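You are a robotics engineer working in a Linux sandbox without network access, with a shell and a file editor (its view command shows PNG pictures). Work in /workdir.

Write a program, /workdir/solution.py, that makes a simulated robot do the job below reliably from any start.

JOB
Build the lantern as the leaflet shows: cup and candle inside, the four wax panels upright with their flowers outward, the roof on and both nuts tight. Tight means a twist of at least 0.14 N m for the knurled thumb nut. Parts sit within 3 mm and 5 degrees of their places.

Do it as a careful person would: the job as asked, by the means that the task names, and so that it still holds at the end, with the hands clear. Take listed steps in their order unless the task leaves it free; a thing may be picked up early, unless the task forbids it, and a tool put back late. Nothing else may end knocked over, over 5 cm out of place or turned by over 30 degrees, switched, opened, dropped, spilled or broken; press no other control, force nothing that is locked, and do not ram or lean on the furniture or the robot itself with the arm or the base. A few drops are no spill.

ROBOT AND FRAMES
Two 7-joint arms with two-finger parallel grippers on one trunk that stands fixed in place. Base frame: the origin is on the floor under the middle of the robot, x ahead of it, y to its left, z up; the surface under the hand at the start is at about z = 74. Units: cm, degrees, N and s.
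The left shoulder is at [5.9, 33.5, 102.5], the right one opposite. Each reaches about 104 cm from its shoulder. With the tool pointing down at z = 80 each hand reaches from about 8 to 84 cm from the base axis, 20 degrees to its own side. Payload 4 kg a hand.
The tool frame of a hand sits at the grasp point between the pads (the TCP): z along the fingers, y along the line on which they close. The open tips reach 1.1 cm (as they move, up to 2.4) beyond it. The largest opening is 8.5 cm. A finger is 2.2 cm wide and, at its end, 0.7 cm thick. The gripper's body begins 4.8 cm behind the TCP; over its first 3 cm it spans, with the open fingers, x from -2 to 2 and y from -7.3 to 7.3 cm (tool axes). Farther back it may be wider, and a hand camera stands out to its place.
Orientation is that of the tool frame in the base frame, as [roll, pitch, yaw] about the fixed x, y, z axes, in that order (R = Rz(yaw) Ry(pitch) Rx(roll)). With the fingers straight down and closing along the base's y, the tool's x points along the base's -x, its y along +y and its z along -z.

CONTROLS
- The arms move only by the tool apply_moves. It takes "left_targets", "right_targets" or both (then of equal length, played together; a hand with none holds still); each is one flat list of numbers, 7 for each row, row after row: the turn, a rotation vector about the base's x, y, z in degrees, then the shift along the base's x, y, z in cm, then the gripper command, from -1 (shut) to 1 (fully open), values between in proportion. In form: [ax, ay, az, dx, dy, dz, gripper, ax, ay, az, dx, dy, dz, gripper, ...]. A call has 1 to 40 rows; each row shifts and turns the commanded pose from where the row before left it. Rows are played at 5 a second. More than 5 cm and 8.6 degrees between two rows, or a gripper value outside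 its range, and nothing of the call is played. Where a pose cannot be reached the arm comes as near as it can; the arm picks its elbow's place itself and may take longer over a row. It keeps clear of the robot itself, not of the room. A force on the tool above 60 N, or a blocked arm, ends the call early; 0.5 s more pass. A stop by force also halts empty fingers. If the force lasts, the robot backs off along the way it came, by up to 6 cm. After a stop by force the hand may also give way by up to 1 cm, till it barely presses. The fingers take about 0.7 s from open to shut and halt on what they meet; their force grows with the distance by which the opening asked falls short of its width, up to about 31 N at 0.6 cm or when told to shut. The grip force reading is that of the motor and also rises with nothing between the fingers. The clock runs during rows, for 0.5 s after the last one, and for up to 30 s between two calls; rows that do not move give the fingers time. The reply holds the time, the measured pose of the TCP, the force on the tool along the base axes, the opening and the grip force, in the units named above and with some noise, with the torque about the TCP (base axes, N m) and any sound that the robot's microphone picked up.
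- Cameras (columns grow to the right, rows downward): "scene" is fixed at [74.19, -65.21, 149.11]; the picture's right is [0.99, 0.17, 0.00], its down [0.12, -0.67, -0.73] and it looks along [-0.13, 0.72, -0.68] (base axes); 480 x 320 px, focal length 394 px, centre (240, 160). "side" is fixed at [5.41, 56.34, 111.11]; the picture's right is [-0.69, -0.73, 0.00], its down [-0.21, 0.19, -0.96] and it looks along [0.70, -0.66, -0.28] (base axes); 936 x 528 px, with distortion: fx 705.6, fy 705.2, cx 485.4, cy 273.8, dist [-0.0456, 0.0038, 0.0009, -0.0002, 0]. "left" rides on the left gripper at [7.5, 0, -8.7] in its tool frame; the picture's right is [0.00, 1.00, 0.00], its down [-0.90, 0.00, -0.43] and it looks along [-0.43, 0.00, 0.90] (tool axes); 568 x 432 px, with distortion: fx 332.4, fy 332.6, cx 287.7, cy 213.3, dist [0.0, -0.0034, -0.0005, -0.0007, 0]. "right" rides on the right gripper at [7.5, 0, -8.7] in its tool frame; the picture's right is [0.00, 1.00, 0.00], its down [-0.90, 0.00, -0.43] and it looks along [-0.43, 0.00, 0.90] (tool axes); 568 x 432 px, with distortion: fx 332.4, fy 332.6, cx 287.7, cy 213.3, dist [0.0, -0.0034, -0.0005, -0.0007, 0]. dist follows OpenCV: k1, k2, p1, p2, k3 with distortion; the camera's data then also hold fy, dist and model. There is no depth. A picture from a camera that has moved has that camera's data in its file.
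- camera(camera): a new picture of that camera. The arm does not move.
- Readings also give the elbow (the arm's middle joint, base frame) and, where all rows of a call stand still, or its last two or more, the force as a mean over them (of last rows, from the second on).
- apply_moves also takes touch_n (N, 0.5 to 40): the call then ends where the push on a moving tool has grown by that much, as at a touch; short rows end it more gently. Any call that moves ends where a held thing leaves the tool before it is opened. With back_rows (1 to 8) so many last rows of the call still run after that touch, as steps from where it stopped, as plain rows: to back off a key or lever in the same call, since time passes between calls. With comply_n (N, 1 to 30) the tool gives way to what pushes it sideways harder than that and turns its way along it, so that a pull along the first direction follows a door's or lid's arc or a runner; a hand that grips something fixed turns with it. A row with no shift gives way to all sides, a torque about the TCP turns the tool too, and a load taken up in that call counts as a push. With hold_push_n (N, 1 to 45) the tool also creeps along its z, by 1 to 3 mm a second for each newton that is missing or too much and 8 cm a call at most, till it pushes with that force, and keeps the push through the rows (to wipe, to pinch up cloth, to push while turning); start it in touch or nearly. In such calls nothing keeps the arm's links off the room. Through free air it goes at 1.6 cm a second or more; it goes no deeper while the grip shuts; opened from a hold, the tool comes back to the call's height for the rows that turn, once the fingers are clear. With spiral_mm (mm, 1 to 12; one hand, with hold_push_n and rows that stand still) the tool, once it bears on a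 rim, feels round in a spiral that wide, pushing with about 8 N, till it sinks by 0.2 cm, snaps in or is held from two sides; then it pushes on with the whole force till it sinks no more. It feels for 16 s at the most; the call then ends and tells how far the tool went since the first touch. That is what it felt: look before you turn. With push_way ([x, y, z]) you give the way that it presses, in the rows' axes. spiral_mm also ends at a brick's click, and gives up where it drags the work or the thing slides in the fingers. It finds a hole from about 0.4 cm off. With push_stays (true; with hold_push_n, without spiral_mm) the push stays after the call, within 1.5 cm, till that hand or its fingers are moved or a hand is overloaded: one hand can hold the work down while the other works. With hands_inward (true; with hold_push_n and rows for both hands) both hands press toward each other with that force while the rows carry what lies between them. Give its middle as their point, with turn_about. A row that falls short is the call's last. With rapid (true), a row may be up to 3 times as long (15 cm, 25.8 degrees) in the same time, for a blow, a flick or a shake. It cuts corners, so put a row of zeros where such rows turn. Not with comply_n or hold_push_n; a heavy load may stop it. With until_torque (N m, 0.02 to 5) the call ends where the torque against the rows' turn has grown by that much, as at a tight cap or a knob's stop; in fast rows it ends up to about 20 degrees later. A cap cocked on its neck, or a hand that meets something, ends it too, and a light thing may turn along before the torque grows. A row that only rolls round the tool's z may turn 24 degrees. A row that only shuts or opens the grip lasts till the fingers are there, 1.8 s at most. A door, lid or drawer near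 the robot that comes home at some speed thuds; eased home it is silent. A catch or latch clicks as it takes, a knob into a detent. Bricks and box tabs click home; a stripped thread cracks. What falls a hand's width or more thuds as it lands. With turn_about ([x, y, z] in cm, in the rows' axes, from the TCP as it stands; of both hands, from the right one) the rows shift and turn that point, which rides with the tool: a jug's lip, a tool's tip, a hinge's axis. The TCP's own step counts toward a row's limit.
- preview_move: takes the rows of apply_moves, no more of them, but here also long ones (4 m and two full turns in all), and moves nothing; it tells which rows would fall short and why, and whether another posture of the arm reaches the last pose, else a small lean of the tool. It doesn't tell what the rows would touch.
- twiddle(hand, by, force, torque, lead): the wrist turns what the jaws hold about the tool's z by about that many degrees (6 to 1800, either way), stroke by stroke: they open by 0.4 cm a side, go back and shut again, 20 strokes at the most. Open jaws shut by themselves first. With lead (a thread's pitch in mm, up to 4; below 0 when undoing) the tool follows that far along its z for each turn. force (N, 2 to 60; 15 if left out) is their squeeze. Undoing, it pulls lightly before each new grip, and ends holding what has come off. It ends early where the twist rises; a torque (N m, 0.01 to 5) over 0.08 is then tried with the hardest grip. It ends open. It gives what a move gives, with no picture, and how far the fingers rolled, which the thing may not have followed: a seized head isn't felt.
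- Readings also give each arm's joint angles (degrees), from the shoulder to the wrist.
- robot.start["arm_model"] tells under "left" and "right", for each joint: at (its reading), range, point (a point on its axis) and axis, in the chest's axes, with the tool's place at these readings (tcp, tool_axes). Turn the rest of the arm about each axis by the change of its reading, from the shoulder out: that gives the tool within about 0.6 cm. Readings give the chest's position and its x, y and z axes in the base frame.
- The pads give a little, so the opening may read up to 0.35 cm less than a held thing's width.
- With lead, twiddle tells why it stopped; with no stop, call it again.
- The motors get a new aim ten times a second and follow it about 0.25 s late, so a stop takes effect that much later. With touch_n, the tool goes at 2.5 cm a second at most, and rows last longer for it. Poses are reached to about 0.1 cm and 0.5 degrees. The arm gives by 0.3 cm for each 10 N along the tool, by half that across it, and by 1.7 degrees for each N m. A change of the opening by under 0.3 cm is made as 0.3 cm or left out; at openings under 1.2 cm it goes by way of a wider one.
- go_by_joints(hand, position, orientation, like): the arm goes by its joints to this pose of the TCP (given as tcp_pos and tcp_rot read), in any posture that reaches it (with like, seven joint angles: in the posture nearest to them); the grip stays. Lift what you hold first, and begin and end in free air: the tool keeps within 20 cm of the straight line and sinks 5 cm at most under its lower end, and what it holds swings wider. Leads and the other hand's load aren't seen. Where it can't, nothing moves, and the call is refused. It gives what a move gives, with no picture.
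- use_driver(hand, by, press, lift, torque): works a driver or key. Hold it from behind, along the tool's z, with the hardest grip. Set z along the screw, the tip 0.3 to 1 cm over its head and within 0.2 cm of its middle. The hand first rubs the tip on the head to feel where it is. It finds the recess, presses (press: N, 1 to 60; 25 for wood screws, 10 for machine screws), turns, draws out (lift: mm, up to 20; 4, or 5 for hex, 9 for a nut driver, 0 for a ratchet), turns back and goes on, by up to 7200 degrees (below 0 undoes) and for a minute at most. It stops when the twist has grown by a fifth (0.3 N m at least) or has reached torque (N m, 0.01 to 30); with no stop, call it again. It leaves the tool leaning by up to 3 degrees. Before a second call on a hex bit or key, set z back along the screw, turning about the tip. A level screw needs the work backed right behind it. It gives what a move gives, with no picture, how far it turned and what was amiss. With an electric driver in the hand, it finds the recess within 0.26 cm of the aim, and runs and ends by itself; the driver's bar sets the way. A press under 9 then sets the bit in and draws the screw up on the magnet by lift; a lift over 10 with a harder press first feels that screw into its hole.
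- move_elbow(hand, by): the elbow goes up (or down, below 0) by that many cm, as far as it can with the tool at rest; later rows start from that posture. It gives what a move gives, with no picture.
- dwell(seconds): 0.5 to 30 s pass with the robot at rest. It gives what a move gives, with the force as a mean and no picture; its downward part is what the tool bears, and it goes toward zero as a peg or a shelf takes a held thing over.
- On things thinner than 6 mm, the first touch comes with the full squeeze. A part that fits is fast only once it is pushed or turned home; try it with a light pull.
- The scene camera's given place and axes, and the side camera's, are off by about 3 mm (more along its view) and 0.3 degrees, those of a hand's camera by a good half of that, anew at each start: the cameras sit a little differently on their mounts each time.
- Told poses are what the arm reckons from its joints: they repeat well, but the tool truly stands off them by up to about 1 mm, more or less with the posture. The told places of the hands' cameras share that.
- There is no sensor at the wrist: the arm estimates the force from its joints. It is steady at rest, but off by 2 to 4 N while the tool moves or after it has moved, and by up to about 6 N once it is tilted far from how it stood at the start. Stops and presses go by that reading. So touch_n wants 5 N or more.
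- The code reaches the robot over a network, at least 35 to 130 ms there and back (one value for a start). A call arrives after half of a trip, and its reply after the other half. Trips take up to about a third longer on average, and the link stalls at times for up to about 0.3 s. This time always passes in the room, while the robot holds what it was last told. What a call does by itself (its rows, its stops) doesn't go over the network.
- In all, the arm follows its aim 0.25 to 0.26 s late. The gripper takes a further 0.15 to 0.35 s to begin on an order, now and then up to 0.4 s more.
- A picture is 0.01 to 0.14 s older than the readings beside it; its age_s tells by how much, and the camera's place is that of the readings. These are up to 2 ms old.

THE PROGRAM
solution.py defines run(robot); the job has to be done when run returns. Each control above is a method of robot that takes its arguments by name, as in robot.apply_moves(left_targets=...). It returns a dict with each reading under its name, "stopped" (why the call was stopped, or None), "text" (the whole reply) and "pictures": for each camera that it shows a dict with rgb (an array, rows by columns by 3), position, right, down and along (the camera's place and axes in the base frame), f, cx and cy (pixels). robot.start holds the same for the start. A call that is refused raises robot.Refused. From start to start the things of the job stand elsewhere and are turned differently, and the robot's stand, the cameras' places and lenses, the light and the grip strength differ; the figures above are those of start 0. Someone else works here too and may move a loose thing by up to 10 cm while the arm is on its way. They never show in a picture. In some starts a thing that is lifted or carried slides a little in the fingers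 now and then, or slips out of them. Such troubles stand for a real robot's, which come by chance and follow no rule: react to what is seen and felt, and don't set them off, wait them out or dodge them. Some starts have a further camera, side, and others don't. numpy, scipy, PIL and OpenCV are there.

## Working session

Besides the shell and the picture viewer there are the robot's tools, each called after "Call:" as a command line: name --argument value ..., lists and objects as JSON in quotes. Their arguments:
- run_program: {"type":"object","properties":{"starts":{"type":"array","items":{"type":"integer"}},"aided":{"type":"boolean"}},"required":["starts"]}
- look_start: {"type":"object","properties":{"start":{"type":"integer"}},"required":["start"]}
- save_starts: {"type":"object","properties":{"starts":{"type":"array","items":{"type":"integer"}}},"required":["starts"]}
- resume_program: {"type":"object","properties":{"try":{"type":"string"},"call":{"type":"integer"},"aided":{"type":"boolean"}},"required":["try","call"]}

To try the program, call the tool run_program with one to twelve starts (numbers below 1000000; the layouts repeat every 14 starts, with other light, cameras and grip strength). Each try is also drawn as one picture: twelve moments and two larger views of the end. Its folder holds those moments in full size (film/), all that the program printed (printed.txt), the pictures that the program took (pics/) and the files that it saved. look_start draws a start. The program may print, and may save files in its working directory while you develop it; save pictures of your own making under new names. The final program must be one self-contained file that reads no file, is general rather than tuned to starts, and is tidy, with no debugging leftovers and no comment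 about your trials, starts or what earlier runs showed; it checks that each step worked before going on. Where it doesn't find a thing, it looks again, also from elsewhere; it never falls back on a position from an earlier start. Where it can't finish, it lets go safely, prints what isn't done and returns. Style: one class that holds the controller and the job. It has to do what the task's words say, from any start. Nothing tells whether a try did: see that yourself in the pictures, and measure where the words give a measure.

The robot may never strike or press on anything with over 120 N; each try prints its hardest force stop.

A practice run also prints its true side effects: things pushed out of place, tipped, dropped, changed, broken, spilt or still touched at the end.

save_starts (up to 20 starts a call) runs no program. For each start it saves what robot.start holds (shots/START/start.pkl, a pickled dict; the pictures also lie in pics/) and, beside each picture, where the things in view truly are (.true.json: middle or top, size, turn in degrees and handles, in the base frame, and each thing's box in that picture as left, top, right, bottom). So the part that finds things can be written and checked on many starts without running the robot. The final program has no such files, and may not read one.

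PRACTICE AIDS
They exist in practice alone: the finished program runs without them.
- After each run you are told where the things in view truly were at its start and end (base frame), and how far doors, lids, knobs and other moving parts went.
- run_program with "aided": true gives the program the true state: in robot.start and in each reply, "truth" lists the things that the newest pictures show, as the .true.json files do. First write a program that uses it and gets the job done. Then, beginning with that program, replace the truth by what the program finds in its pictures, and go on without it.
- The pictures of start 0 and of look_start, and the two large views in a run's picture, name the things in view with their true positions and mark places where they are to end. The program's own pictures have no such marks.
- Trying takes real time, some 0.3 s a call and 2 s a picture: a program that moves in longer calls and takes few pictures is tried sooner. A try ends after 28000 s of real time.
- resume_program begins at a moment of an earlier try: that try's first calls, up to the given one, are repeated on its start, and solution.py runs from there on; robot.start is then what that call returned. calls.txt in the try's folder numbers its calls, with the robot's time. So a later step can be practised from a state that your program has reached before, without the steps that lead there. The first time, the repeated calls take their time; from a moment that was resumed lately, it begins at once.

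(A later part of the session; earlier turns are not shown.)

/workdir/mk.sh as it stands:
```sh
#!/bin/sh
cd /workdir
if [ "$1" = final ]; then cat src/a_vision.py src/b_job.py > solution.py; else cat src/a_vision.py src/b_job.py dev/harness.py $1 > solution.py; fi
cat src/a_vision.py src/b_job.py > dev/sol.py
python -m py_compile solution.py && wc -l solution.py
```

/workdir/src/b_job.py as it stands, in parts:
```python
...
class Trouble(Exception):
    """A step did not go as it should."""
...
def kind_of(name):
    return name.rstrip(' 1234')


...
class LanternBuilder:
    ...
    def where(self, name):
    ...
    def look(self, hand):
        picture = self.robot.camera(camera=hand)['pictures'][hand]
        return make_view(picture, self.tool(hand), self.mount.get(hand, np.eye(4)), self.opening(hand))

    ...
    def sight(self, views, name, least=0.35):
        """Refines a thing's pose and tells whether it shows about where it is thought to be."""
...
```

```bash
cd /workdir; sed -n 620,1042p src/b_job.py
```

```text
            if (hand in self.calibrated and self.reaches(hand, end, raised(end, rise_over(kind, seat)))
                    and (kind != 'roof' or abs(wrap(4 * heading)) < 1)):
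                yield cost + self.strain(hand, end), hand, name, grip, seat

    def ways_to_slot(self, name, leans):
        """(cost, hand, grip, slot) for each way to take a panel and stand it in an empty slot of the block."""
        panel, obstacles = self.where(name) @ KINDS[kind_of(name)].tipped, joined(*self.shapes(name))
        taken = np.array([self.things[other].local[1, 3] for other in self.carried_by('block')])
        slots = [pose((0, y, SLOT_FLOOR), turn * UP) for y in SLOTS for turn in (0, 180) if all(abs(taken - y) > 2)]
        for (cost, hand, grip), slot in product(self.good_grips(name, leans), slots):
            end = self.where('block') @ slot @ inv(panel) @ grip
            way = [self.hover_over('panel', end), *straight(end, raised(end, rise_over('panel', slot)), 3.0)]
            if tilt_of(end) > 138 and self.reaches(hand, *way) and self.strain(hand, end) < 3:
                room = min(self.clearance(T, opening_for(name), obstacles) for T in way)
                if room > 0.3:
                    yield cost + self.strain(hand, end) + 1 / room + (180 - tilt_of(end)) / 5, hand, grip, slot

    def gaps(self, name, points):
        """The distances, seen from above, between points and a thing on the table."""
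        x, y, _ = np.moveaxis(put(inv(self.where(name)), points), -1, 0)
        half = {'frame': (5.7, 5.7), 'roof': (5.8, 5.8), 'block': (4.8, 9.2), 'leaflet': (21, 10)}.get(name)
        if half is None:
            return np.hypot(x, y) - KINDS[kind_of(name)].radius
        y = y - 10 * (name == 'leaflet')
        return np.hypot(np.maximum(abs(x) - half[0], 0), np.maximum(abs(y) - half[1], 0))

    def free_places(self, name):
        """Poses on the table, clear of the other things, where a thing can be set down; with their gaps."""
        kind = KINDS[kind_of(name)]
        step, turns = 1.0, (0, -14, 14, -28, 28, 45) if kind.period else [0]
        if kind_of(name) in LYING:
            step, turns = 3.0, range(0, 360, 30)
        grid = floor_grid(WORK_MIDDLE, WORK_SPAN, step)[..., :2].reshape(-1, 2)
        grid = grid[np.max(grid @ self.table[:, :2].T + self.table[:, 2], 1) < -max(kind.radius, 6.0)]
        if 'leaflet' in self.things:
            grid = grid[put(inv(self.where('leaflet')), at_height(grid, TABLE_Z))[:, 1] < 0]
        others = [other for other in self.carried_by(None) if other != name]
        for turn in turns:
            turned = pose(turn=(bearing(self.where(name)[:3, 0]) + turn) * UP)
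            points = at_height(grid, TABLE_Z)[:, None] + put(turned, footprint(kind_of(name)))
            gaps = np.min([self.gaps(other, points) for other in others], (0, 2))
            yield from ((pose((*place, TABLE_Z)) @ turned, gap) for place, gap in zip(grid, gaps) if gap > 1.5)

    def lift_needed(self, name, goal):
        """How high a thing has to be lifted to pass straight to a goal; a hand that swings far needs more room."""
        start = self.where(name)
        if tilt_of(start) > 4:
            return self.free_height(name)
        ends = [put(T, footprint(kind_of(name))) for T in (start, goal)]
        path = np.linspace(*ends, 2 + int(norm(goal[:3, 3] - start[:3, 3]) / 1.5))[1:]
        swings = norm(turn_of(goal @ inv(start))) > 50
        met = [other for other in self.carried_by(None)
               if other != name and self.gaps(other, path).min() < (8.0 if swings and other != 'leaflet' else 0.8)]
        tops = [self.top_of(each) - TABLE_Z for other in met for each in (other, *self.carried_by(other))]
        return LOW_LIFT + max([2.0 * swings, *tops])

    def ways_to_move(self, name, worth, leans=LEANS, tipped=pose()):
        """(name, hand, grip, goal, lift) for moves of a thing to free places on the table, the best first.

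        worth(pose) is the cost of a place, or None to rule it out; tipped is the pose on the thing that rests there.
        """
        def level(grip):
            hold = inv(start @ tipped) @ grip
            return tilt_of(hold) > 120 and abs(hold[2, 1]) < 0.05

        def fits(hand, grip, end, lift):
            up, over = raised(grip, lift), raised(end, lift)
            if not (self.reaches(hand, end, over) and self.strain(hand, end) < 3
                    and self.clearance(end, opening, obstacles) > 1):
                return False
            return all(self.reaches(hand, T, leeway=3.0) and self.clearance(T, opening, obstacles) > 0.2
                       for T in (self.hover_over(name, end), *straight(up, over, 4.0, self.swing(hand, up, over))))

        start, obstacles = self.where(name), joined(*self.shapes(name))
        opening, highest = opening_for(name), self.free_height(name)
        grips = [(hand, grip) for _, hand, grip in sorted(self.good_grips(name, leans), key=itemgetter(0))
                 if self.strain(hand, grip) < 3 and level(grip)][:12]
        if not grips:
            return
        places = [(cost + 3 * max(3.5 - gap, 0) ** 2 + norm(T[:3, 3] - start[:3, 3])
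                   + 0.05 * norm(turn_of(T @ inv(start))), T @ inv(tipped))
                  for T, gap in self.free_places(name) if (cost := worth(T)) is not None]
        places = [(cost, T, lift) for cost, T in sorted(places, key=itemgetter(0))[:1500]
                  if (lift := self.lift_needed(name, T)) <= highest]
        for _, goal, lift in sorted(places, key=lambda place: place[0] + 2 * place[2]):
            yield from islice(((name, hand, grip, goal, lift) for hand, grip in grips
                               if fits(hand, grip, goal @ inv(start) @ grip, lift)), 1)

    def supposing(self, places, answer):
        """What answer() would be if things stood in other places on the table, or (None) were gone."""
        known = self.things
        gone = [name for name, T in places.items() if T is None]
        self.things = {name: Record(carrier=None, local=places[name]) if name in places else thing
                       for name, thing in known.items() if name not in gone and thing.carrier not in gone}
        result = answer()
        self.things = known
        return result

    def leading_to(self, wanted, moves, gone=()):
        """Those of some moves after which wanted() would hold even if they end a bit off, with some things gone."""
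        for name, hand, grip, goal, lift in islice(moves, 100):
            stray = pose((0.15, 0.15, 0), 4 * (KINDS[kind_of(name)].period > 0) * UP)
            ends = goal, goal @ stray, goal @ inv(stray)
            if all(self.supposing({name: T, **dict.fromkeys(gone)}, wanted) for T in ends):
                yield name, hand, grip, goal, lift

    def detours(self, name, moves, worth=None):
        """Moves that open a way for moves() of a thing: its own to a place of some worth, or those of other parts."""
        def handy(T):
            return 0 if self.crew(T) and not any(np.round(T[:2, 3]) % 3) else None

        def opened():
            return any(moves())

        yield from self.leading_to(opened, self.ways_to_move(name, worth or handy))
        others = [other for other in self.carried_by(None) if kind_of(other) in PARTS and other not in (name, 'frame')]
        for group in chain(combinations(others, 1), combinations(others, 2)):
            if self.supposing(dict.fromkeys(group), opened):
                yield from self.leading_to(opened, self.ways_to_move(group[0], handy), group[1:])

    def way_in(self, hand, carrier, seat):
        """The poses of the load on its carrier on the way into a seat: the start, then stages of (way, force).

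        A panel is a close fit between two posts, so it goes into the frame with one corner first.
        """
        name = self.load(hand)
        entry = BLOCK_TOP if carrier == 'block' else PARTS[kind_of(name)].entry
        depth = entry - seat[2, 3]
        home = [(raised(seat, min(depth, 0.3)), 0.4), (raised(seat, -0.45), 0.12)]
        if (kind_of(name), carrier) != ('panel', 'frame'):
            return raised(seat, depth + 0.3), [([(raised(seat, max(depth - 0.5, 0.3)), 0.15), *home], TOUCH)]
        side = np.sign((self.where('frame') @ seat)[:3, 0] @ (self.shoulder[hand] - self.where('frame')[:3, 3]))

        def tipped(outward, down, angle):
            crossing = pose((side * (PANEL_HALF + outward), 0, depth), (0, side * angle, 0))
            return seat @ crossing @ pose((-side * PANEL_HALF, 0, -down))

        return tipped(-0.17, -0.3, 8), [([(tipped(-0.17, 0.36, 8), 0.15)], TOUCH),
                                        ([(tipped(0.12, 0.36, 8), 0.1), (tipped(0.14, 0.95, 5), 0.15),
                                          (tipped(0, 1.4, 0), 0.15)], TOUCH + 2), (home, TOUCH + 3)]

    # ------------------------------------------------------------ handling

    def pick(self, hand, name, grip):
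        """Looks at a part from close by, takes it and checks that it is between the pads."""
        part = PARTS[kind_of(name)]
        hold = inv(self.where(name)) @ grip
        self.tried.append(grip)
        self.note_foot(name)
        self.park(other_hand(hand))
        self.set_fingers(hand, opening_for(name))
        self.travel(hand, self.hover_over(name, grip))
        for doubt in (0.0, 0.3, 0.3):
            before = grip
            if not self.sight([self.look(hand)], name):
                raise Trouble(f'the {name} is no longer where it was')
            T = self.where(name)
            if self.things[name].carrier == 'block':    # gripped at its full lean, a panel would jam in its slot
                T = T @ pose(turn=(-0.4 * np.degrees(T[2, 1]), 0, 0))
            grip = T @ hold
            if norm(grip[:3, 3] - before[:3, 3]) < doubt:
                break
            self.move(hand, self.hover_over(name, grip, 1.5), 1.0)
        arrived = self.approach(hand, grip)
        if arrived:
            self.set_fingers(hand, 0)
        if not (arrived and -0.3 < self.opening(hand) - part.width < (0.7 if kind_of(name) in LYING else 0.2)):
            self.let_go(hand, name)
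            raise Trouble(f'the fingers missed the {name}')
        if self.things[name].carrier != 'frame':
            self.origin[kind_of(name)] = self.things[name]
        error = inv(self.tool(hand)) @ grip
        centred = pose(error[:3, 3] * [1, 0, 1], turn_of(error) * [0, 1, 0])
        self.record(name, self.tool(hand) @ centred @ inv(hold), hand)

    def let_go(self, hand, name):
        """Opens the fingers and draws them clear of a part."""
        held = self.opening(hand) if self.finger_order[hand] == -1 else 0
        self.set_fingers(hand, max(opening_for(name), held + 2 * FINGER_PLAY))
        clear = self.within_reach(hand, self.hover_over(name, self.tool(hand)))
        self.play(hand, self.rows(hand, straight(self.tool(hand), clear, 1.0)) + self.still(hand))

    def set_down(self, hand, goal, lift):
        """Carries the load at a height to a pose on the table and leaves it there."""
        name = self.load(hand)
        end = goal @ inv(self.things[name].local)
        self.travel(hand, raised(end, lift), end[2, 3] + lift)
        self.feel(hand, [(raised(end, 0.6), 0.5), (raised(end, -0.3), 0.15)], TOUCH * (4 if name == 'frame' else 2))
        if self.where(name)[2, 3] - goal[2, 3] > 1.2:
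            self.check_load(self.look(hand), hand)
        if self.where(name)[2, 3] - goal[2, 3] > 1.2:
            raise Trouble(f'something is in the way of the {name}')
        self.record(name, pose((self.where(name) - goal)[:3, 3] * [1, 1, 0]) @ goal)
        self.origin[kind_of(name)] = self.things[name]
        self.let_go(hand, name)

    def shift(self, name, moves, worth=None):
        """Makes the first of moves() of a thing on the table, or else a move that opens a way for one."""
        for part, hand, grip, goal, lift in chain(moves(), self.detours(name, moves, worth)):
            self.pick(hand, part, grip)
            self.set_down(hand, goal, lift)
            return
        raise NoWay(f'there is no way to put the {name} where it is needed')

    def seat(self, hand, carrier, seat):
        """Carries the load to a seat in the frame or the block and lowers it in, taking aim anew if it sticks."""
        def seated():
            return self.where(name)[2, 3] - (self.where(carrier) @ seat)[2, 3] < PARTS[kind].short

        name = self.load(hand)
        kind = kind_of(name)
        rise = rise_over(kind, seat)
        aside = pose((-3.5 if kind == 'roof' else 0, 0, 0))
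        for nudge in NUDGES:
            self.travel(hand, raised(self.where(carrier) @ seat @ inv(self.things[name].local), rise) @ aside)
            view = self.look(hand)
            self.check_load(view, hand)
            self.sight_carrier([view], carrier)
            if kind == 'nut':
                self.sight_stud(view, seat)
            hold = self.things[name].local
            aim = pose(self.tool(hand)[:3, :2] @ nudge) @ self.where(carrier)
            start, stages = self.way_in(hand, carrier, seat)
            self.move(hand, raised(aim @ seat @ inv(hold), rise - 0.3))
            if self.approach(hand, aim @ start @ inv(hold), hold[:3, 3]):
                for way, force in stages:
                    if self.feel(hand, [(aim @ T @ inv(hold), pace) for T, pace in way], force):
                        break
            if (kind, carrier) != ('panel', 'frame') and not seated():
                self.feel_round(hand, 0.6 if carrier == 'block' else 0.3)
            if seated():
                return
            self.move(hand, raised(self.tool(hand), (aim @ start)[2, 3] - self.where(name)[2, 3]), 0.5)
        raise Trouble(f'the {name} does not go into its seat')

    def slot_in(self, hand, slot):
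        """Leaves the held panel in a slot of the block."""
        name = self.load(hand)
        self.origin['panel'] = Record(carrier='block', local=slot)
        self.seat(hand, 'block', slot)
        self.things[name] = self.origin['panel']
        self.let_go(hand, name)

    def put_back(self, hand):
        """Returns the load to where it was taken from."""
        name = self.load(hand)
        origin = self.origin[kind_of(name)]
        if origin.carrier is None:
            self.set_down(hand, origin.local, self.free_height(name))
        else:
            self.slot_in(hand, origin.local)

    def put_aside(self, hand):
        """Stands the load on the roomiest free place away from where the hand is."""
        name = self.load(hand)
        lift = self.free_height(name)
        for T, _ in sorted(self.free_places(name), key=itemgetter(1), reverse=True):
            if hand in self.crew(T) and norm((T - self.tool(hand))[:2, 3]) > 8 and self.lift_needed(name, T) <= lift:
                self.set_down(hand, T, lift)
                return
        raise NoWay(f'there is no free place for the {name}')

    def tighten(self, hand):
        """Runs a nut down its stud and tells whether it came to rest with the twist that the job asks for."""
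        def resists(angle, torque):
            stopped = self.order('twiddle', hand=hand, by=angle, force=20.0, torque=torque, lead=NUT_PITCH)
            self.finger_order[hand] = 2 * self.opening(hand) / FULL_OPENING - 1
            return 'torque' in stopped

        part = PARTS['nut']
        slide = self.tool(hand)[2, 3] - (TABLE_Z + part.seats[0][2, 3] + part.tips + tip_reach(part.width))
        if slide > 0.25:
            self.set_fingers(hand, part.width + FINGER_PLAY)
            self.move(hand, raised(self.tool(hand), -slide), 0.2)
        return any(resists(1800.0, SNUG) and (resists(120.0, TIGHT) or resists(60.0, SNUG)) for _ in range(6))

    # ------------------------------------------------------------ the job

    def place_frame(self, passing_on):
        """Moves the frame until a hand that takes each panel reaches all round it.

        With passing_on, one panel that both hands take will do, as the others can go by way of its slot.
        """
        def takers():
            hands = [{hand for _, hand, _ in self.good_grips(name)} for name in PANELS if name in self.things]
            return [set(HANDS)] if passing_on and set(HANDS) in hands else hands

        def serves():
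            return all(self.crew(self.where('frame'), 6.5) & hands for hands in takers())

        def worth(T):
            crew, helpers = self.crew(T, 6.5), self.crew(T, 0.8)
            return 4 * (2 - len(crew)) + 8 * (2 - len(helpers)) if all(crew & hands for hands in needed) else None

        needed = self.supposing({'frame': None}, takers)
        while not self.done and not serves():
            self.shift('frame', lambda: self.leading_to(serves, self.ways_to_move('frame', worth)))

    def ready_frame(self):
        """Brings the frame within reach while it is empty, and calibrates the hands that reach it."""
        try:
            self.place_frame(passing_on=False)
        except NoWay:
            self.place_frame(passing_on=True)
        for hand in sorted(self.crew(self.where('frame')) - self.calibrated):
            self.calibrate(hand)

    def pass_on(self, name):
        """Moves a panel to an empty slot of the block from which the other hand can fit it."""
        for _, hand, grip, slot in sorted(self.ways_to_slot(name, [0]), key=itemgetter(0)):
            if self.supposing({name: self.where('block') @ slot}, lambda: any(self.ways_to_fit(name))):
                self.pick(hand, name, grip)
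                self.slot_in(hand, slot)
                return
        raise NoWay(f'there is no way to fit the {name}')

    def fetch(self, name):
        """Sets a part down where a hand that reaches its seat can take it."""
        def worth(T):
            return 0 if hands & self.crew(T, 2.5) else 6 if hands & self.crew(T) else None

        crews = [self.crew(self.where('frame') @ seat) for seat in self.free_seats(name)]
        hands = self.calibrated & set().union(*crews)
        self.shift(name, lambda: self.leading_to(lambda: any(self.ways_to_fit(name)), self.ways_to_move(name, worth)))

    def tip(self, name):
        """Tips a fallen part toward standing, a panel into the block, or else lays it where there is room for that."""
        def cramp(T):
            return 10 * (not self.crew(T, 3)) + 3 * max(9 - self.gaps('frame', T[:3, 3]), 0)

        def tippings():
            for turn in [0] if KINDS[kind_of(name)].period else range(0, 360, 30):
                yield from self.ways_to_move(name, cramp, [TIPPING_LEAN], pose(turn=turn * UP) @ tipped)

        def slottings():
            return list(self.ways_to_slot(name, PANEL_LEANS))

        def worth(T):
            grip = T @ hold
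            handy = any(self.reaches(hand, grip) and self.strain(hand, grip) < 1 for hand in HANDS)
            return 0 if handy and self.clearance(drawn_back(grip, 3), opening_for(name), obstacles) > 1.5 else None

        obstacles, tipped = joined(*self.shapes(name)), KINDS[kind_of(name)].tipped
        hold = inv(self.where(name)) @ next(self.grips(name, [TIPPING_LEAN]))
        if 'panel' not in name:
            self.shift(name, tippings, worth)
        elif ways := slottings():
            _, hand, grip, slot = cheapest(ways)
            self.pick(hand, name, grip)
            self.record(name.partition(' ')[2], self.where(name) @ tipped, hand)
            del self.things[name]
            self.slot_in(hand, slot)
        else:
            self.shift(name, lambda: self.leading_to(slottings, self.ways_to_move(name, worth, PANEL_LEANS)))

    def install(self, hand, name, grip, seat):
        """Takes a part to its seat in the frame and checks that it sits there."""
        kind, threaded = kind_of(name), self.on_stud(name)
        self.pick(hand, name, grip)
        if not KINDS[kind].period:
            self.record(name, pose(self.where(name)[:3, 3], bearing(grip[:3, 0]) * UP), hand)
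        if kind == 'roof':
            self.find_holes(hand)
            _, seat = cheapest((self.strain(hand, self.where('frame') @ each @ inv(self.things[name].local)), each)
                               for each in self.free_seats(name))
        if not threaded:
            self.seat(hand, 'frame', seat)
        if kind == 'nut':
            seat = pose((*seat[:2, 3], POST_TOP + ROOF_PLATE))
        self.record(name, self.where('frame') @ seat, 'frame')
        tight = kind != 'nut' or self.tighten(hand)
        self.let_go(hand, name)
        if not tight:
            raise Trouble(f'the {name} does not get tight')
        self.inspect(hand, name, seat)
        self.record(name, self.where('frame') @ seat, 'frame')
        self.done.append(name)

    def empty_hands(self):
        for hand in filter(self.load, HANDS):
            try:
                self.put_back(hand)
            except Trouble as trouble:
                print(f'Setback: {trouble}.')
            if self.load(hand):
                self.put_aside(hand)

    def fit_parts(self):
        """Fits the parts that are left, the handiest first. It ends early once it has tipped a fallen one."""
        while names := self.next_parts():
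            if ways := [way for name in names if name in self.things for way in self.ways_to_fit(name)]:
                self.install(*cheapest(ways)[1:])
            elif self.lying():
                self.tip(self.lying()[0])
                return
            elif names[0] in PANELS:
                self.pass_on(names[0])
            else:
                self.fetch(names[0])

    def build(self):
        rounds = dead_ends = 0
        while self.next_parts() and rounds < ROUNDS and dead_ends < DEAD_ENDS:
            rounds += 1
            try:
                self.empty_hands()
                self.survey()
                self.ready_frame()
                self.fit_parts()
            except Exception as trouble:        # whatever went wrong, the hands are emptied and look afresh
                dead_ends += isinstance(trouble, NoWay)
                print(f'Setback: {trouble}.')
        try:
            self.empty_hands()
            self.park_both()
        except (Trouble, self.robot.Refused) as trouble:
            print(f'The hands could not be put away: {trouble}.')
        undone = [name for step in STEPS for name in step if name not in self.done]
        print('Not done: ' + ', '.join(undone) + '.' if undone else 'The lantern is built.')


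def run(robot):
    LanternBuilder(robot).build()
```

```bash
cd /workdir; python - <<'E'
p='src/b_job.py'
s=open(p).read()
old="""            if not self.sight([self.look(hand)], name):
                raise Trouble(f'the {name} is no longer where it was')
            T = self.where(name)
"""
new="""            if not self.sight([self.look(hand)], name, 0.2 if kind_of(name) == 'toppled panel' else 0.35):
                raise Trouble(f'the {name} is no longer where it was')
            T = self.where(name)
"""
assert old in s
open(p,'w').write(s.replace(old,new))
E
cat dev/exp_flip.py; ./mk.sh dev/exp_flip.py
```

```text
# dev: the last panel is stood on its head on purpose, by lying to the program once
STEPS = (("cup",), ("candle",), PANELS); ROUNDS = 11
_phase = [0]; _hd0 = head_down
def head_down(*a):
    r = _hd0(*a); _w(f'      HEAD_DOWN {r} phase {_phase[0]}')
    if _phase[0] == 1: _phase[0] = 2; return True
    return False if _phase[0] == 2 else r
_inst0 = LanternBuilder.install
def _inst(self, *a):
    if len(self.done) == 5 and _phase[0] == 0:
        _phase[0] = 1; self.origin['toppled panel'] = self.origin['panel']
        raise Trouble('flip on purpose')
    _inst0(self, *a)
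LanternBuilder.install = _inst
_si0 = LanternBuilder.slot_in
def _si(self, *a):
    _si0(self, *a)
    if _phase[0] == 2: _phase[0] = 3
LanternBuilder.slot_in = _si
1832 solution.py
```

```bash
cd /workdir; sed -n 1,330p src/a_vision.py
```

```text
"""Builds the wax panel lantern: cup, candle, four panels, roof and two thumb nuts.

Things are found by matching simple solid models to the pictures of the hand cameras.
Lengths are in cm, angles in degrees and forces in N; a pose is a 4 x 4 matrix.
"""
from itertools import chain, combinations, islice, product
from operator import attrgetter, itemgetter
from types import SimpleNamespace as Record

import cv2
import numpy as np
from numpy.linalg import inv, norm
from scipy.ndimage import binary_opening, gaussian_filter1d, label
from scipy.spatial import ConvexHull
from scipy.spatial.transform import Rotation

# ---------------------------------------------------------------- poses

UP = np.array([0.0, 0.0, 1.0])


def pose(place=(0, 0, 0), turn=(0, 0, 0)):
    """The pose with this origin and this rotation vector."""
    T = np.eye(4)
    T[:3, :3] = Rotation.from_rotvec(turn, degrees=True).as_matrix()
    T[:3, 3] = place
    return T


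def put(T, points):
    return np.asarray(points, float) @ T[:3, :3].T + T[:3, 3]


def turn_of(T):
    return Rotation.from_matrix(T[:3, :3]).as_rotvec(degrees=True)


def bearing(vector):
    return np.degrees(np.arctan2(vector[1], vector[0]))


def toward(angle):
    return np.array([np.cos(np.radians(angle)), np.sin(np.radians(angle)), 0.0])


def wrap(angle):
    return (angle + 180) % 360 - 180


def tilt_of(T):
    """The angle between a pose's z axis and the vertical."""
    return np.degrees(np.arccos(np.clip(T[2, 2], -1, 1)))


def downward(place, heading, lean=0.0):
    """A tool pose with the fingers down, the camera toward heading and the tips leaning that way."""
    return pose(place, heading * UP) @ pose(turn=(180, 0, 0)) @ pose(turn=(0, lean, 0))


# ---------------------------------------------------------------- solid models

TABLE, DARK, BRASS, RED, WAX, WOOD, UNKNOWN = range(7)
COLOURS = np.array([[115, 145, 168], [48, 49, 51], [150, 120, 35], [185, 55, 80],
                    [190, 185, 165], [130, 98, 62], [0, 0, 0]], np.float32)


def circle(radius, x=0.0, y=0.0, count=32):
    angles = np.arange(count) * 2 * np.pi / count
    return np.c_[x + radius * np.cos(angles), y + radius * np.sin(angles)]


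def box(x0, x1, y0, y1):
    return np.array([[x0, y0], [x1, y0], [x1, y1], [x0, y1]], float)


def rounded(half_x, half_y, radius):
    angles = np.radians(np.add.outer([0, 90, 180, 270], [0, 22.5, 45, 67.5, 90])).ravel()
    centres = np.repeat([[1, 1], [-1, 1], [-1, -1], [1, -1]], 5, 0) * [half_x - radius, half_y - radius]
    return centres + radius * np.c_[np.cos(angles), np.sin(angles)]


def at_height(points, z):
    return np.c_[points, np.full(len(points), z)]


def solid(foot, z0, z1, stuff, top=None):
    """A convex prism or frustum, as its face planes and its edges (two ends, two face normals)."""
    low, high = at_height(foot, z0), at_height(foot if top is None else top, z1)
    next_low, next_high = np.roll(low, -1, 0), np.roll(high, -1, 0)
    side = np.cross(next_low - low, high - low)
    side /= norm(side, axis=1)[:, None]
    side *= np.sign(np.sum(side * (low + high - (low + high).mean(0)), 1))[:, None]
    up = np.tile(UP, (len(low), 1))
    planes = np.r_[np.c_[side, np.sum(side * low, 1)], [[0, 0, -1, -z0], [0, 0, 1, z1]]]
    edges = np.concatenate([np.stack([low, next_low, side, -up], 1), np.stack([high, next_high, side, up], 1),
                            np.stack([low, high, side, np.roll(side, 1, 0)], 1)])
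    return Record(planes=planes, edges=edges, first=np.array([0]), stuff=np.array([stuff]))


def joined(*shapes):
    starts = np.cumsum([0] + [len(shape.planes) for shape in shapes])
    return Record(planes=np.concatenate([shape.planes for shape in shapes]),
                  edges=np.concatenate([shape.edges for shape in shapes]),
                  first=np.concatenate([shape.first + start for shape, start in zip(shapes, starts)]),
                  stuff=np.concatenate([shape.stuff for shape in shapes]))


def moved(shape, T):
    normals = shape.planes[:, :3] @ T[:3, :3].T
    edges = shape.edges @ T[:3, :3].T
    edges[:, :2] += T[:3, 3]
    return Record(planes=np.c_[normals, shape.planes[:, 3] + normals @ T[:3, 3]], edges=edges,
                  first=shape.first, stuff=shape.stuff)


def distance(shape, points):
    """A lower bound of each point's distance from the shape."""
    beyond = points @ shape.planes[:, :3].T - shape.planes[:, 3]
    return np.maximum.reduceat(beyond, shape.first, axis=-1).min(-1)


def cast(shape, eye, points):
    """Where the rays from the eye first meet the shape (1 is at the points), and what stuff they meet."""
    slope = (points - eye) @ shape.planes[:, :3].T
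    slope[np.abs(slope) < 1e-9] = 1e-9
    way = (shape.planes[:, 3] - shape.planes[:, :3] @ eye) / slope
    enter = np.maximum.reduceat(np.where(slope < 0, way, -np.inf), shape.first, 1)
    leave = np.minimum.reduceat(np.where(slope > 0, way, np.inf), shape.first, 1)
    enter[(enter > leave) | (enter < 0)] = np.inf
    first = enter.min(1)
    return first, np.where(np.isinf(first), TABLE, shape.stuff[enter.argmin(1)])


# ---------------------------------------------------------------- the kit

TABLE_Z = 74.0
WORK_MIDDLE, WORK_SPAN = (66, 0), 46     # the square in front of the robot in which things are looked for
BASE_TOP, POST_TOP, STUD_TOP = 1.4, 8.7, 10.0
RECESS_FLOOR, CUP_FLOOR, ROOF_PLATE = 0.9, 0.2, 0.3
GROOVE, POST = 4.4, 4.6      # from the frame's middle to a groove, and to the middle of a post
PANEL_HALF, PANEL_HEIGHT = 3.95, 7.2
ON_HEAD = pose(PANEL_HEIGHT * UP, (0, 180, 0))      # turns a panel upside down
SLOT_FLOOR, BLOCK_TOP = 0.6, 2.0
NUT_LEAD_IN = 0.4            # how far a nut sinks over its stud before the thread begins
SLOTS = (-7.2, -2.4, 2.4, 7.2)
CORNERS = np.array([[1, 1], [-1, 1], [-1, -1], [1, -1]])
STUDS = POST * CORNERS[::2]
STUD = joined(solid(circle(0.3, count=16), POST_TOP, STUD_TOP - 0.18, BRASS),
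              solid(circle(0.3, count=16), STUD_TOP - 0.18, STUD_TOP, BRASS, circle(0.18, count=16)))
WALL = solid(box(-150, 150, 21, 100), 0, 150, UNKNOWN)      # behind the leaflet


def frame_shape():
    sections = (box(4.0, 5.2, 4.0, 5.2), box(3.6, 4.01, 4.85, 5.2), box(4.85, 5.2, 3.6, 4.01), box(3.6, 4.1, 3.6, 4.1))
    return joined(solid(rounded(5.7, 5.7, 0.4), 0.12, BASE_TOP, DARK),
                  *[solid(section * corner, BASE_TOP, POST_TOP, DARK) for corner in CORNERS for section in sections],
                  *[moved(STUD, pose((x, y, 0))) for x, y in STUDS])


def square_ring(half_x, half_y, count=4):
    corners = CORNERS * [half_x, half_y]
    return np.concatenate([a + (b - a) * k / count for a, b in zip(corners, np.roll(corners, 1, 0))
                           for k in range(count)]).reshape(-1, 2)


def lined_up(x0, x1, y, count):
    return np.c_[np.linspace(x0, x1, count), np.full(count, y)]


# Each kind has a shape, its height, the turn after which it looks the same (0 if round), its radius on the
# table, and probes: points at one height that show a certain colour from every side.
KINDS = {
    'leaflet': Record(
        shape=joined(solid(box(-21, 21, 0, 19.5), 0, 26.5, UNKNOWN, box(-21, 21, 18.5, 19.5)), WALL),
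        height=26.5, period=360, radius=21.0,
        probes=[('pale', 0.6, lined_up(-20, 20, 0.7, 15)), ('solid', 6.0, lined_up(-20, 20, 5.5, 9)),
                ('solid', 0.0, lined_up(-19, 19, 9.0, 9)), ('free', 0.0, lined_up(-20, 20, -1.2, 15)),
                ('free', 0.0, np.array([[-22.5, 1.0], [22.5, 1.0], [-22.5, 4.0], [22.5, 4.0]]))]),
    'frame': Record(
        shape=frame_shape(), height=STUD_TOP, period=180, radius=8.0,
        probes=[('dark', 0.8, np.r_[square_ring(5.0, 5.0), circle(2.0, count=4)]),
                ('dark', 5.0, POST * CORNERS), ('dark', 7.8, POST * CORNERS), ('warm', 9.3, STUDS),
                ('free', 0.0, square_ring(7.0, 7.0))]),
    'block': Record(
        shape=joined(*[solid(box(-4.8, 4.8, y0, y1), 0, BLOCK_TOP, WOOD) for y0, y1 in
                       ((-9.2, -7.5), (-6.9, -2.7), (-2.1, 2.1), (2.7, 6.9), (7.5, 9.2))],
                     solid(box(-4.7, 4.7, -9.0, 9.0), 0, BLOCK_TOP - 0.02, DARK)),
        height=BLOCK_TOP, period=180, radius=10.4,
        probes=[('timber', 1.8, square_ring(4.3, 8.7, 6)),
                ('warm', 1.8, np.concatenate([lined_up(-3, 3, y, 3) for y in (-8.5, -4.8, 0, 4.8, 8.5)])),
                ('free', 0.0, square_ring(5.9, 10.3, 6))]),
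    'roof': Record(
        shape=joined(solid(rounded(5.8, 5.8, 0.5), 0, ROOF_PLATE, DARK),
                     solid(circle(3.6), ROOF_PLATE, 1.8, DARK, circle(1.69)), solid(circle(1.69), 1.8, 4.3, DARK),
                     solid(circle(1.75), 4.3, 4.6, BRASS), solid(circle(1.45), 4.3, 4.601, DARK)),
        height=4.6, period=90, radius=8.0,
        probes=[('dark', 0.2, square_ring(5.1, 5.1)), ('warm', 4.5, circle(1.6, count=12)),
                ('dark', 4.5, circle(0.5, count=4)), ('free', 0.0, square_ring(6.8, 6.8))]),
    'cup': Record(
        shape=solid(circle(2.2), 0, 2.2, BRASS), height=2.2, period=0, radius=2.2,
        probes=[('gold', 1.0, circle(0.9, count=6)), ('warm', 1.8, circle(1.8, count=10)),
                ('free', 0.0, circle(3.4, count=12))]),
    'candle': Record(
        shape=solid(circle(1.8), 0, 4.2, RED), height=5.4, period=0, radius=1.8,
        probes=[('red', 1.0, circle(1.2, count=8)), ('red', 4.0, circle(1.3, count=8)),
                ('free', 0.0, circle(3.2, count=12))]),
    'nut': Record(
        shape=joined(solid(circle(0.62), 0, 0.55, BRASS), solid(circle(1.03), 0.55, 1.55, BRASS),
                     solid(circle(1.03), 1.55, 1.7, BRASS, circle(0.9))),
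        height=1.7, period=0, radius=1.05,
        probes=[('gold', 1.2, circle(0.3, count=3)), ('warm', 1.2, circle(0.7, count=6)),
                ('free', 0.0, circle(2.0, count=10)), ('free', 1.2, circle(1.7, count=10))]),
    'panel': Record(
        shape=moved(solid(rounded(PANEL_HALF, 3.6, 0.08), -0.25, 0.25, WAX), pose((0, 0, 3.6), (90, 0, 0))),
        height=PANEL_HEIGHT, period=180, radius=4.0, tipped=pose(),
        probes=[('pale', 7.0, lined_up(-3.5, 3.5, 0, 8))]),
}


def fallen(kind, tipped, height, radius, probes=()):
    """A kind that lies with its foot toward x; tipping it that way brings the pose `tipped` upright."""
    return Record(shape=moved(KINDS[kind].shape, tipped), height=height, period=360, radius=radius, probes=probes,
                  tipped=tipped)


# A part that has fallen over counts as a kind of its own. The wick tells which way a candle lies.
# A leaning nut rests on its collar and its knurl. An upturned nut shows its bore, and its side mirrors the table.
# A perched panel stands on the block beside its slot.
KINDS['toppled candle'] = fallen('candle', pose((2.1, 0, 1.8), (0, -90, 0)), 3.6, 3.0,
                                 [('timber', 1.8, lined_up(-3.1, -2.5, 0, 4))])
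KINDS['toppled panel'] = fallen('panel', pose((3.6, 0, 0.25), (0, -90, 0)) @ pose(turn=90 * UP), 0.5, 5.3,
                                [('pale', 0.5, lined_up(-3.5, 3.5, x, 8)[:, ::-1]) for x in (-3.1, 0, 3.1)]
                                + [('not pale', 0.5, lined_up(-3.5, 3.5, x, 8)[:, ::-1]) for x in (-4.4, 4.4)]
                                + [('not pale', 0.5, lined_up(-4.7, 4.7, x, 2)[:, ::-1]) for x in (-2.5, 2.5)])
KINDS['perched panel'] = KINDS['panel']
KINDS['toppled nut'] = fallen('nut', pose((0.85, 0, 1.03), (0, -90, 0)), 2.06, 1.3)
KINDS['leaning nut'] = fallen('nut', pose((0.7, 0, 0.48), (0, -51, 0)), 2.25, 1.3)
KINDS['upturned nut'] = Record(
    shape=joined(solid(circle(1.03), 0, 1.0, TABLE), solid(circle(1.04), 1.0, 1.05, BRASS),
                 solid(circle(0.62), 1.0, 1.7, BRASS), solid(circle(0.32), 1.0, 1.701, DARK)),
    height=1.7, period=0, radius=1.05, probes=(), tipped=pose((1.03, 0, 0.85), (0, -90, 0)))
FALLEN = {'candle': ('toppled candle',), 'nut': ('leaning nut', 'toppled nut', 'upturned nut')}
LYING = ('toppled panel', 'perched panel', *chain(*FALLEN.values()))

# How a fallen panel may rest: on the table, on the block, from one to the other, against a neighbour, or upright.
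RESTS = [pose(z * UP, (0, slope, 0)) for z, slope in ((0, 0), (BLOCK_TOP, 0), (1.3, -20), (4.8, 53), (5.6, 86))]


def seats(place, quarters):
    return [pose(turn=90 * quarter * UP) @ pose(place) for quarter in quarters]


# How each part is held: its width between the pads, the heights of the finger tips and of the top of the hold
# above its foot, and where. How it is fitted: its seats in the frame, the turns about the vertical that a seat
# allows, the level in the frame at which it first meets its guide, how far short of its seat it may be let go,
# and how far off its seat it may then seem. A panel's flowers face its -y.
PARTS = {
    'frame': Record(width=1.6, tips=5.7, top=POST_TOP, holds=4.4 * CORNERS, headings=range(0, 360, 90)),
    'cup': Record(width=4.4, tips=0.8, top=2.2, holds=[(0, 0)], headings=range(0, 360, 15),
                  seats=seats((0, 0, RECESS_FLOOR), [0]), turns=(0, 90, 180, 270),
                  entry=BASE_TOP, short=0.28, leeway=0.45),
    'candle': Record(width=3.6, tips=2.4, top=4.2, holds=[(0, 0)], headings=range(0, 360, 15),
                     seats=seats((0, 0, RECESS_FLOOR + CUP_FLOOR), [0]), turns=(0, 90, 180, 270),
                     entry=RECESS_FLOOR + 2.2, short=0.9, leeway=0.55),
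    'panel': Record(width=0.5, tips=4.6, top=PANEL_HEIGHT, holds=[(0, 0)], headings=(0, 180),
                    seats=seats((0, -GROOVE, BASE_TOP), range(4)), turns=(0,),
                    entry=POST_TOP, short=1.0, leeway=0.3),
    'roof': Record(width=3.4, tips=2.3, top=4.6, holds=[(0, 0)], headings=range(0, 360, 15),
                   seats=seats((0, 0, POST_TOP), [0]), turns=(0, 180),
                   entry=STUD_TOP, short=0.3, leeway=0.35),
    'nut': Record(width=2.08, tips=0.5, top=1.6, holds=[(0, 0)], headings=range(0, 360, 15),
                  seats=seats((POST, POST, STUD_TOP - NUT_LEAD_IN), [0, 2]), turns=(0, 90, 180, 270),
                  entry=STUD_TOP, short=0.2, leeway=0.35),
    'toppled candle': Record(width=3.6, tips=0.65, top=3.6, holds=[(-0.2, 0)], headings=(0, 180)),
    'toppled panel': Record(width=2 * PANEL_HALF, tips=0.13, top=0.5, holds=[(-0.5, 0)], headings=(0, 180)),
    'perched panel': Record(width=0.5, tips=6.2, top=PANEL_HEIGHT, holds=[(0, 0), (-2.5, 0), (2.5, 0)],
                            headings=(0, 180)),
    'leaning nut': Record(width=2.08, tips=0.2, top=2.0, holds=[(-0.3, 0)], headings=range(0, 360, 30)),
    'toppled nut': Record(width=1.9, tips=0.2, top=2.0, holds=[(-0.4, 0)], headings=range(0, 360, 30)),
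    'upturned nut': Record(width=2.08, tips=0.2, top=1.2, holds=[(0, 0)], headings=range(0, 360, 30)),
}

# ---------------------------------------------------------------- the hand

CAMERA = pose((7.5, 0, -8.7)) @ pose(turn=(0, -25.48, 0)) @ pose(turn=(0, 0, 90))
FULL_OPENING = 8.5
WRIST = 30.95       # from the TCP back to the wrist's centre
UPPER_ARM, FOREARM = 42.1, 31.4
PAD_LENGTH, PAD_HALF_WIDTH, PAD_THICKNESS, PAD_ROUNDING = 3.75, 1.1, 0.7, 0.35


def tip_reach(opening):
    """How far the finger tips reach beyond the TCP; they advance as the linkage shuts."""
    return np.sqrt(32.66 - (opening / 2 - 0.5) ** 2) - 3.3


def wrist_bend(wrist, tool):
    """The angle between the hand and the forearm, with the elbow up and the wrist so far from the shoulder."""
    reach = norm(wrist)
    droop = np.arccos(min((reach ** 2 + FOREARM ** 2 - UPPER_ARM ** 2) / (2 * reach * FOREARM), 1.0))
    rise = np.arcsin(wrist[2] / reach) - droop
    return np.degrees(np.arccos(tool[:3, 2] @ (np.cos(rise) * toward(bearing(wrist)) + np.sin(rise) * UP)))


def pads_shape(opening):
    face = rounded(PAD_HALF_WIDTH, PAD_LENGTH / 2, PAD_ROUNDING)
    pad = solid(face, -PAD_THICKNESS / 2, PAD_THICKNESS / 2, DARK)
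    y, z = (opening + PAD_THICKNESS) / 2, tip_reach(opening) - PAD_LENGTH / 2
    return joined(*[moved(pad, pose((0, side * y, z), (90, 0, 0))) for side in (-1, 1)])


def links_shape(opening):
    """A generous cover of the finger links behind the pads."""
    y, tip = opening / 2, tip_reach(opening)
    solids = []
    for side in ([1, -1], [1, 1]):
        solids += [solid(box(-0.9, 0.9, y + 0.6, y + 2.2) * side, tip - 3.5, tip - 0.1, UNKNOWN,
                         box(-0.9, 0.9, y + 0.6, y + 1.5) * side),
                   solid(box(-1.5, 1.5, y - 0.05, y + 2.4) * side, tip - 6.5, tip - 3.4, UNKNOWN),
                   solid(box(-2.0, 2.0, min(y + 0.3, 1.0), 7.5) * side, -8.0, tip - 4.4, UNKNOWN,
                         box(-2.0, 2.0, y + 0.3, y + 3.4) * side)]
    return joined(*solids)


def hand_balls(opening):
    """Balls (x, y, z, radius in the tool frame) that cover the gripper, its camera and the wrist."""
    y, tip = opening / 2, tip_reach(opening)
    balls = [(x, y + 0.4, tip - back, 0.5) for x in (-0.65, 0.65) for back in (0.5, 1.5, 2.5, 3.5)]
    balls += [(0, y + 0.8, tip - back, 0.8) for back in (1.5, 2.8)]
    balls += [(0, y + 1.3, tip - 4.7, 1.5), (0, min(y + 2.4, 5.6), tip - 6.3, 2.0), (0, 2.2, -6.6, 2.1),
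```

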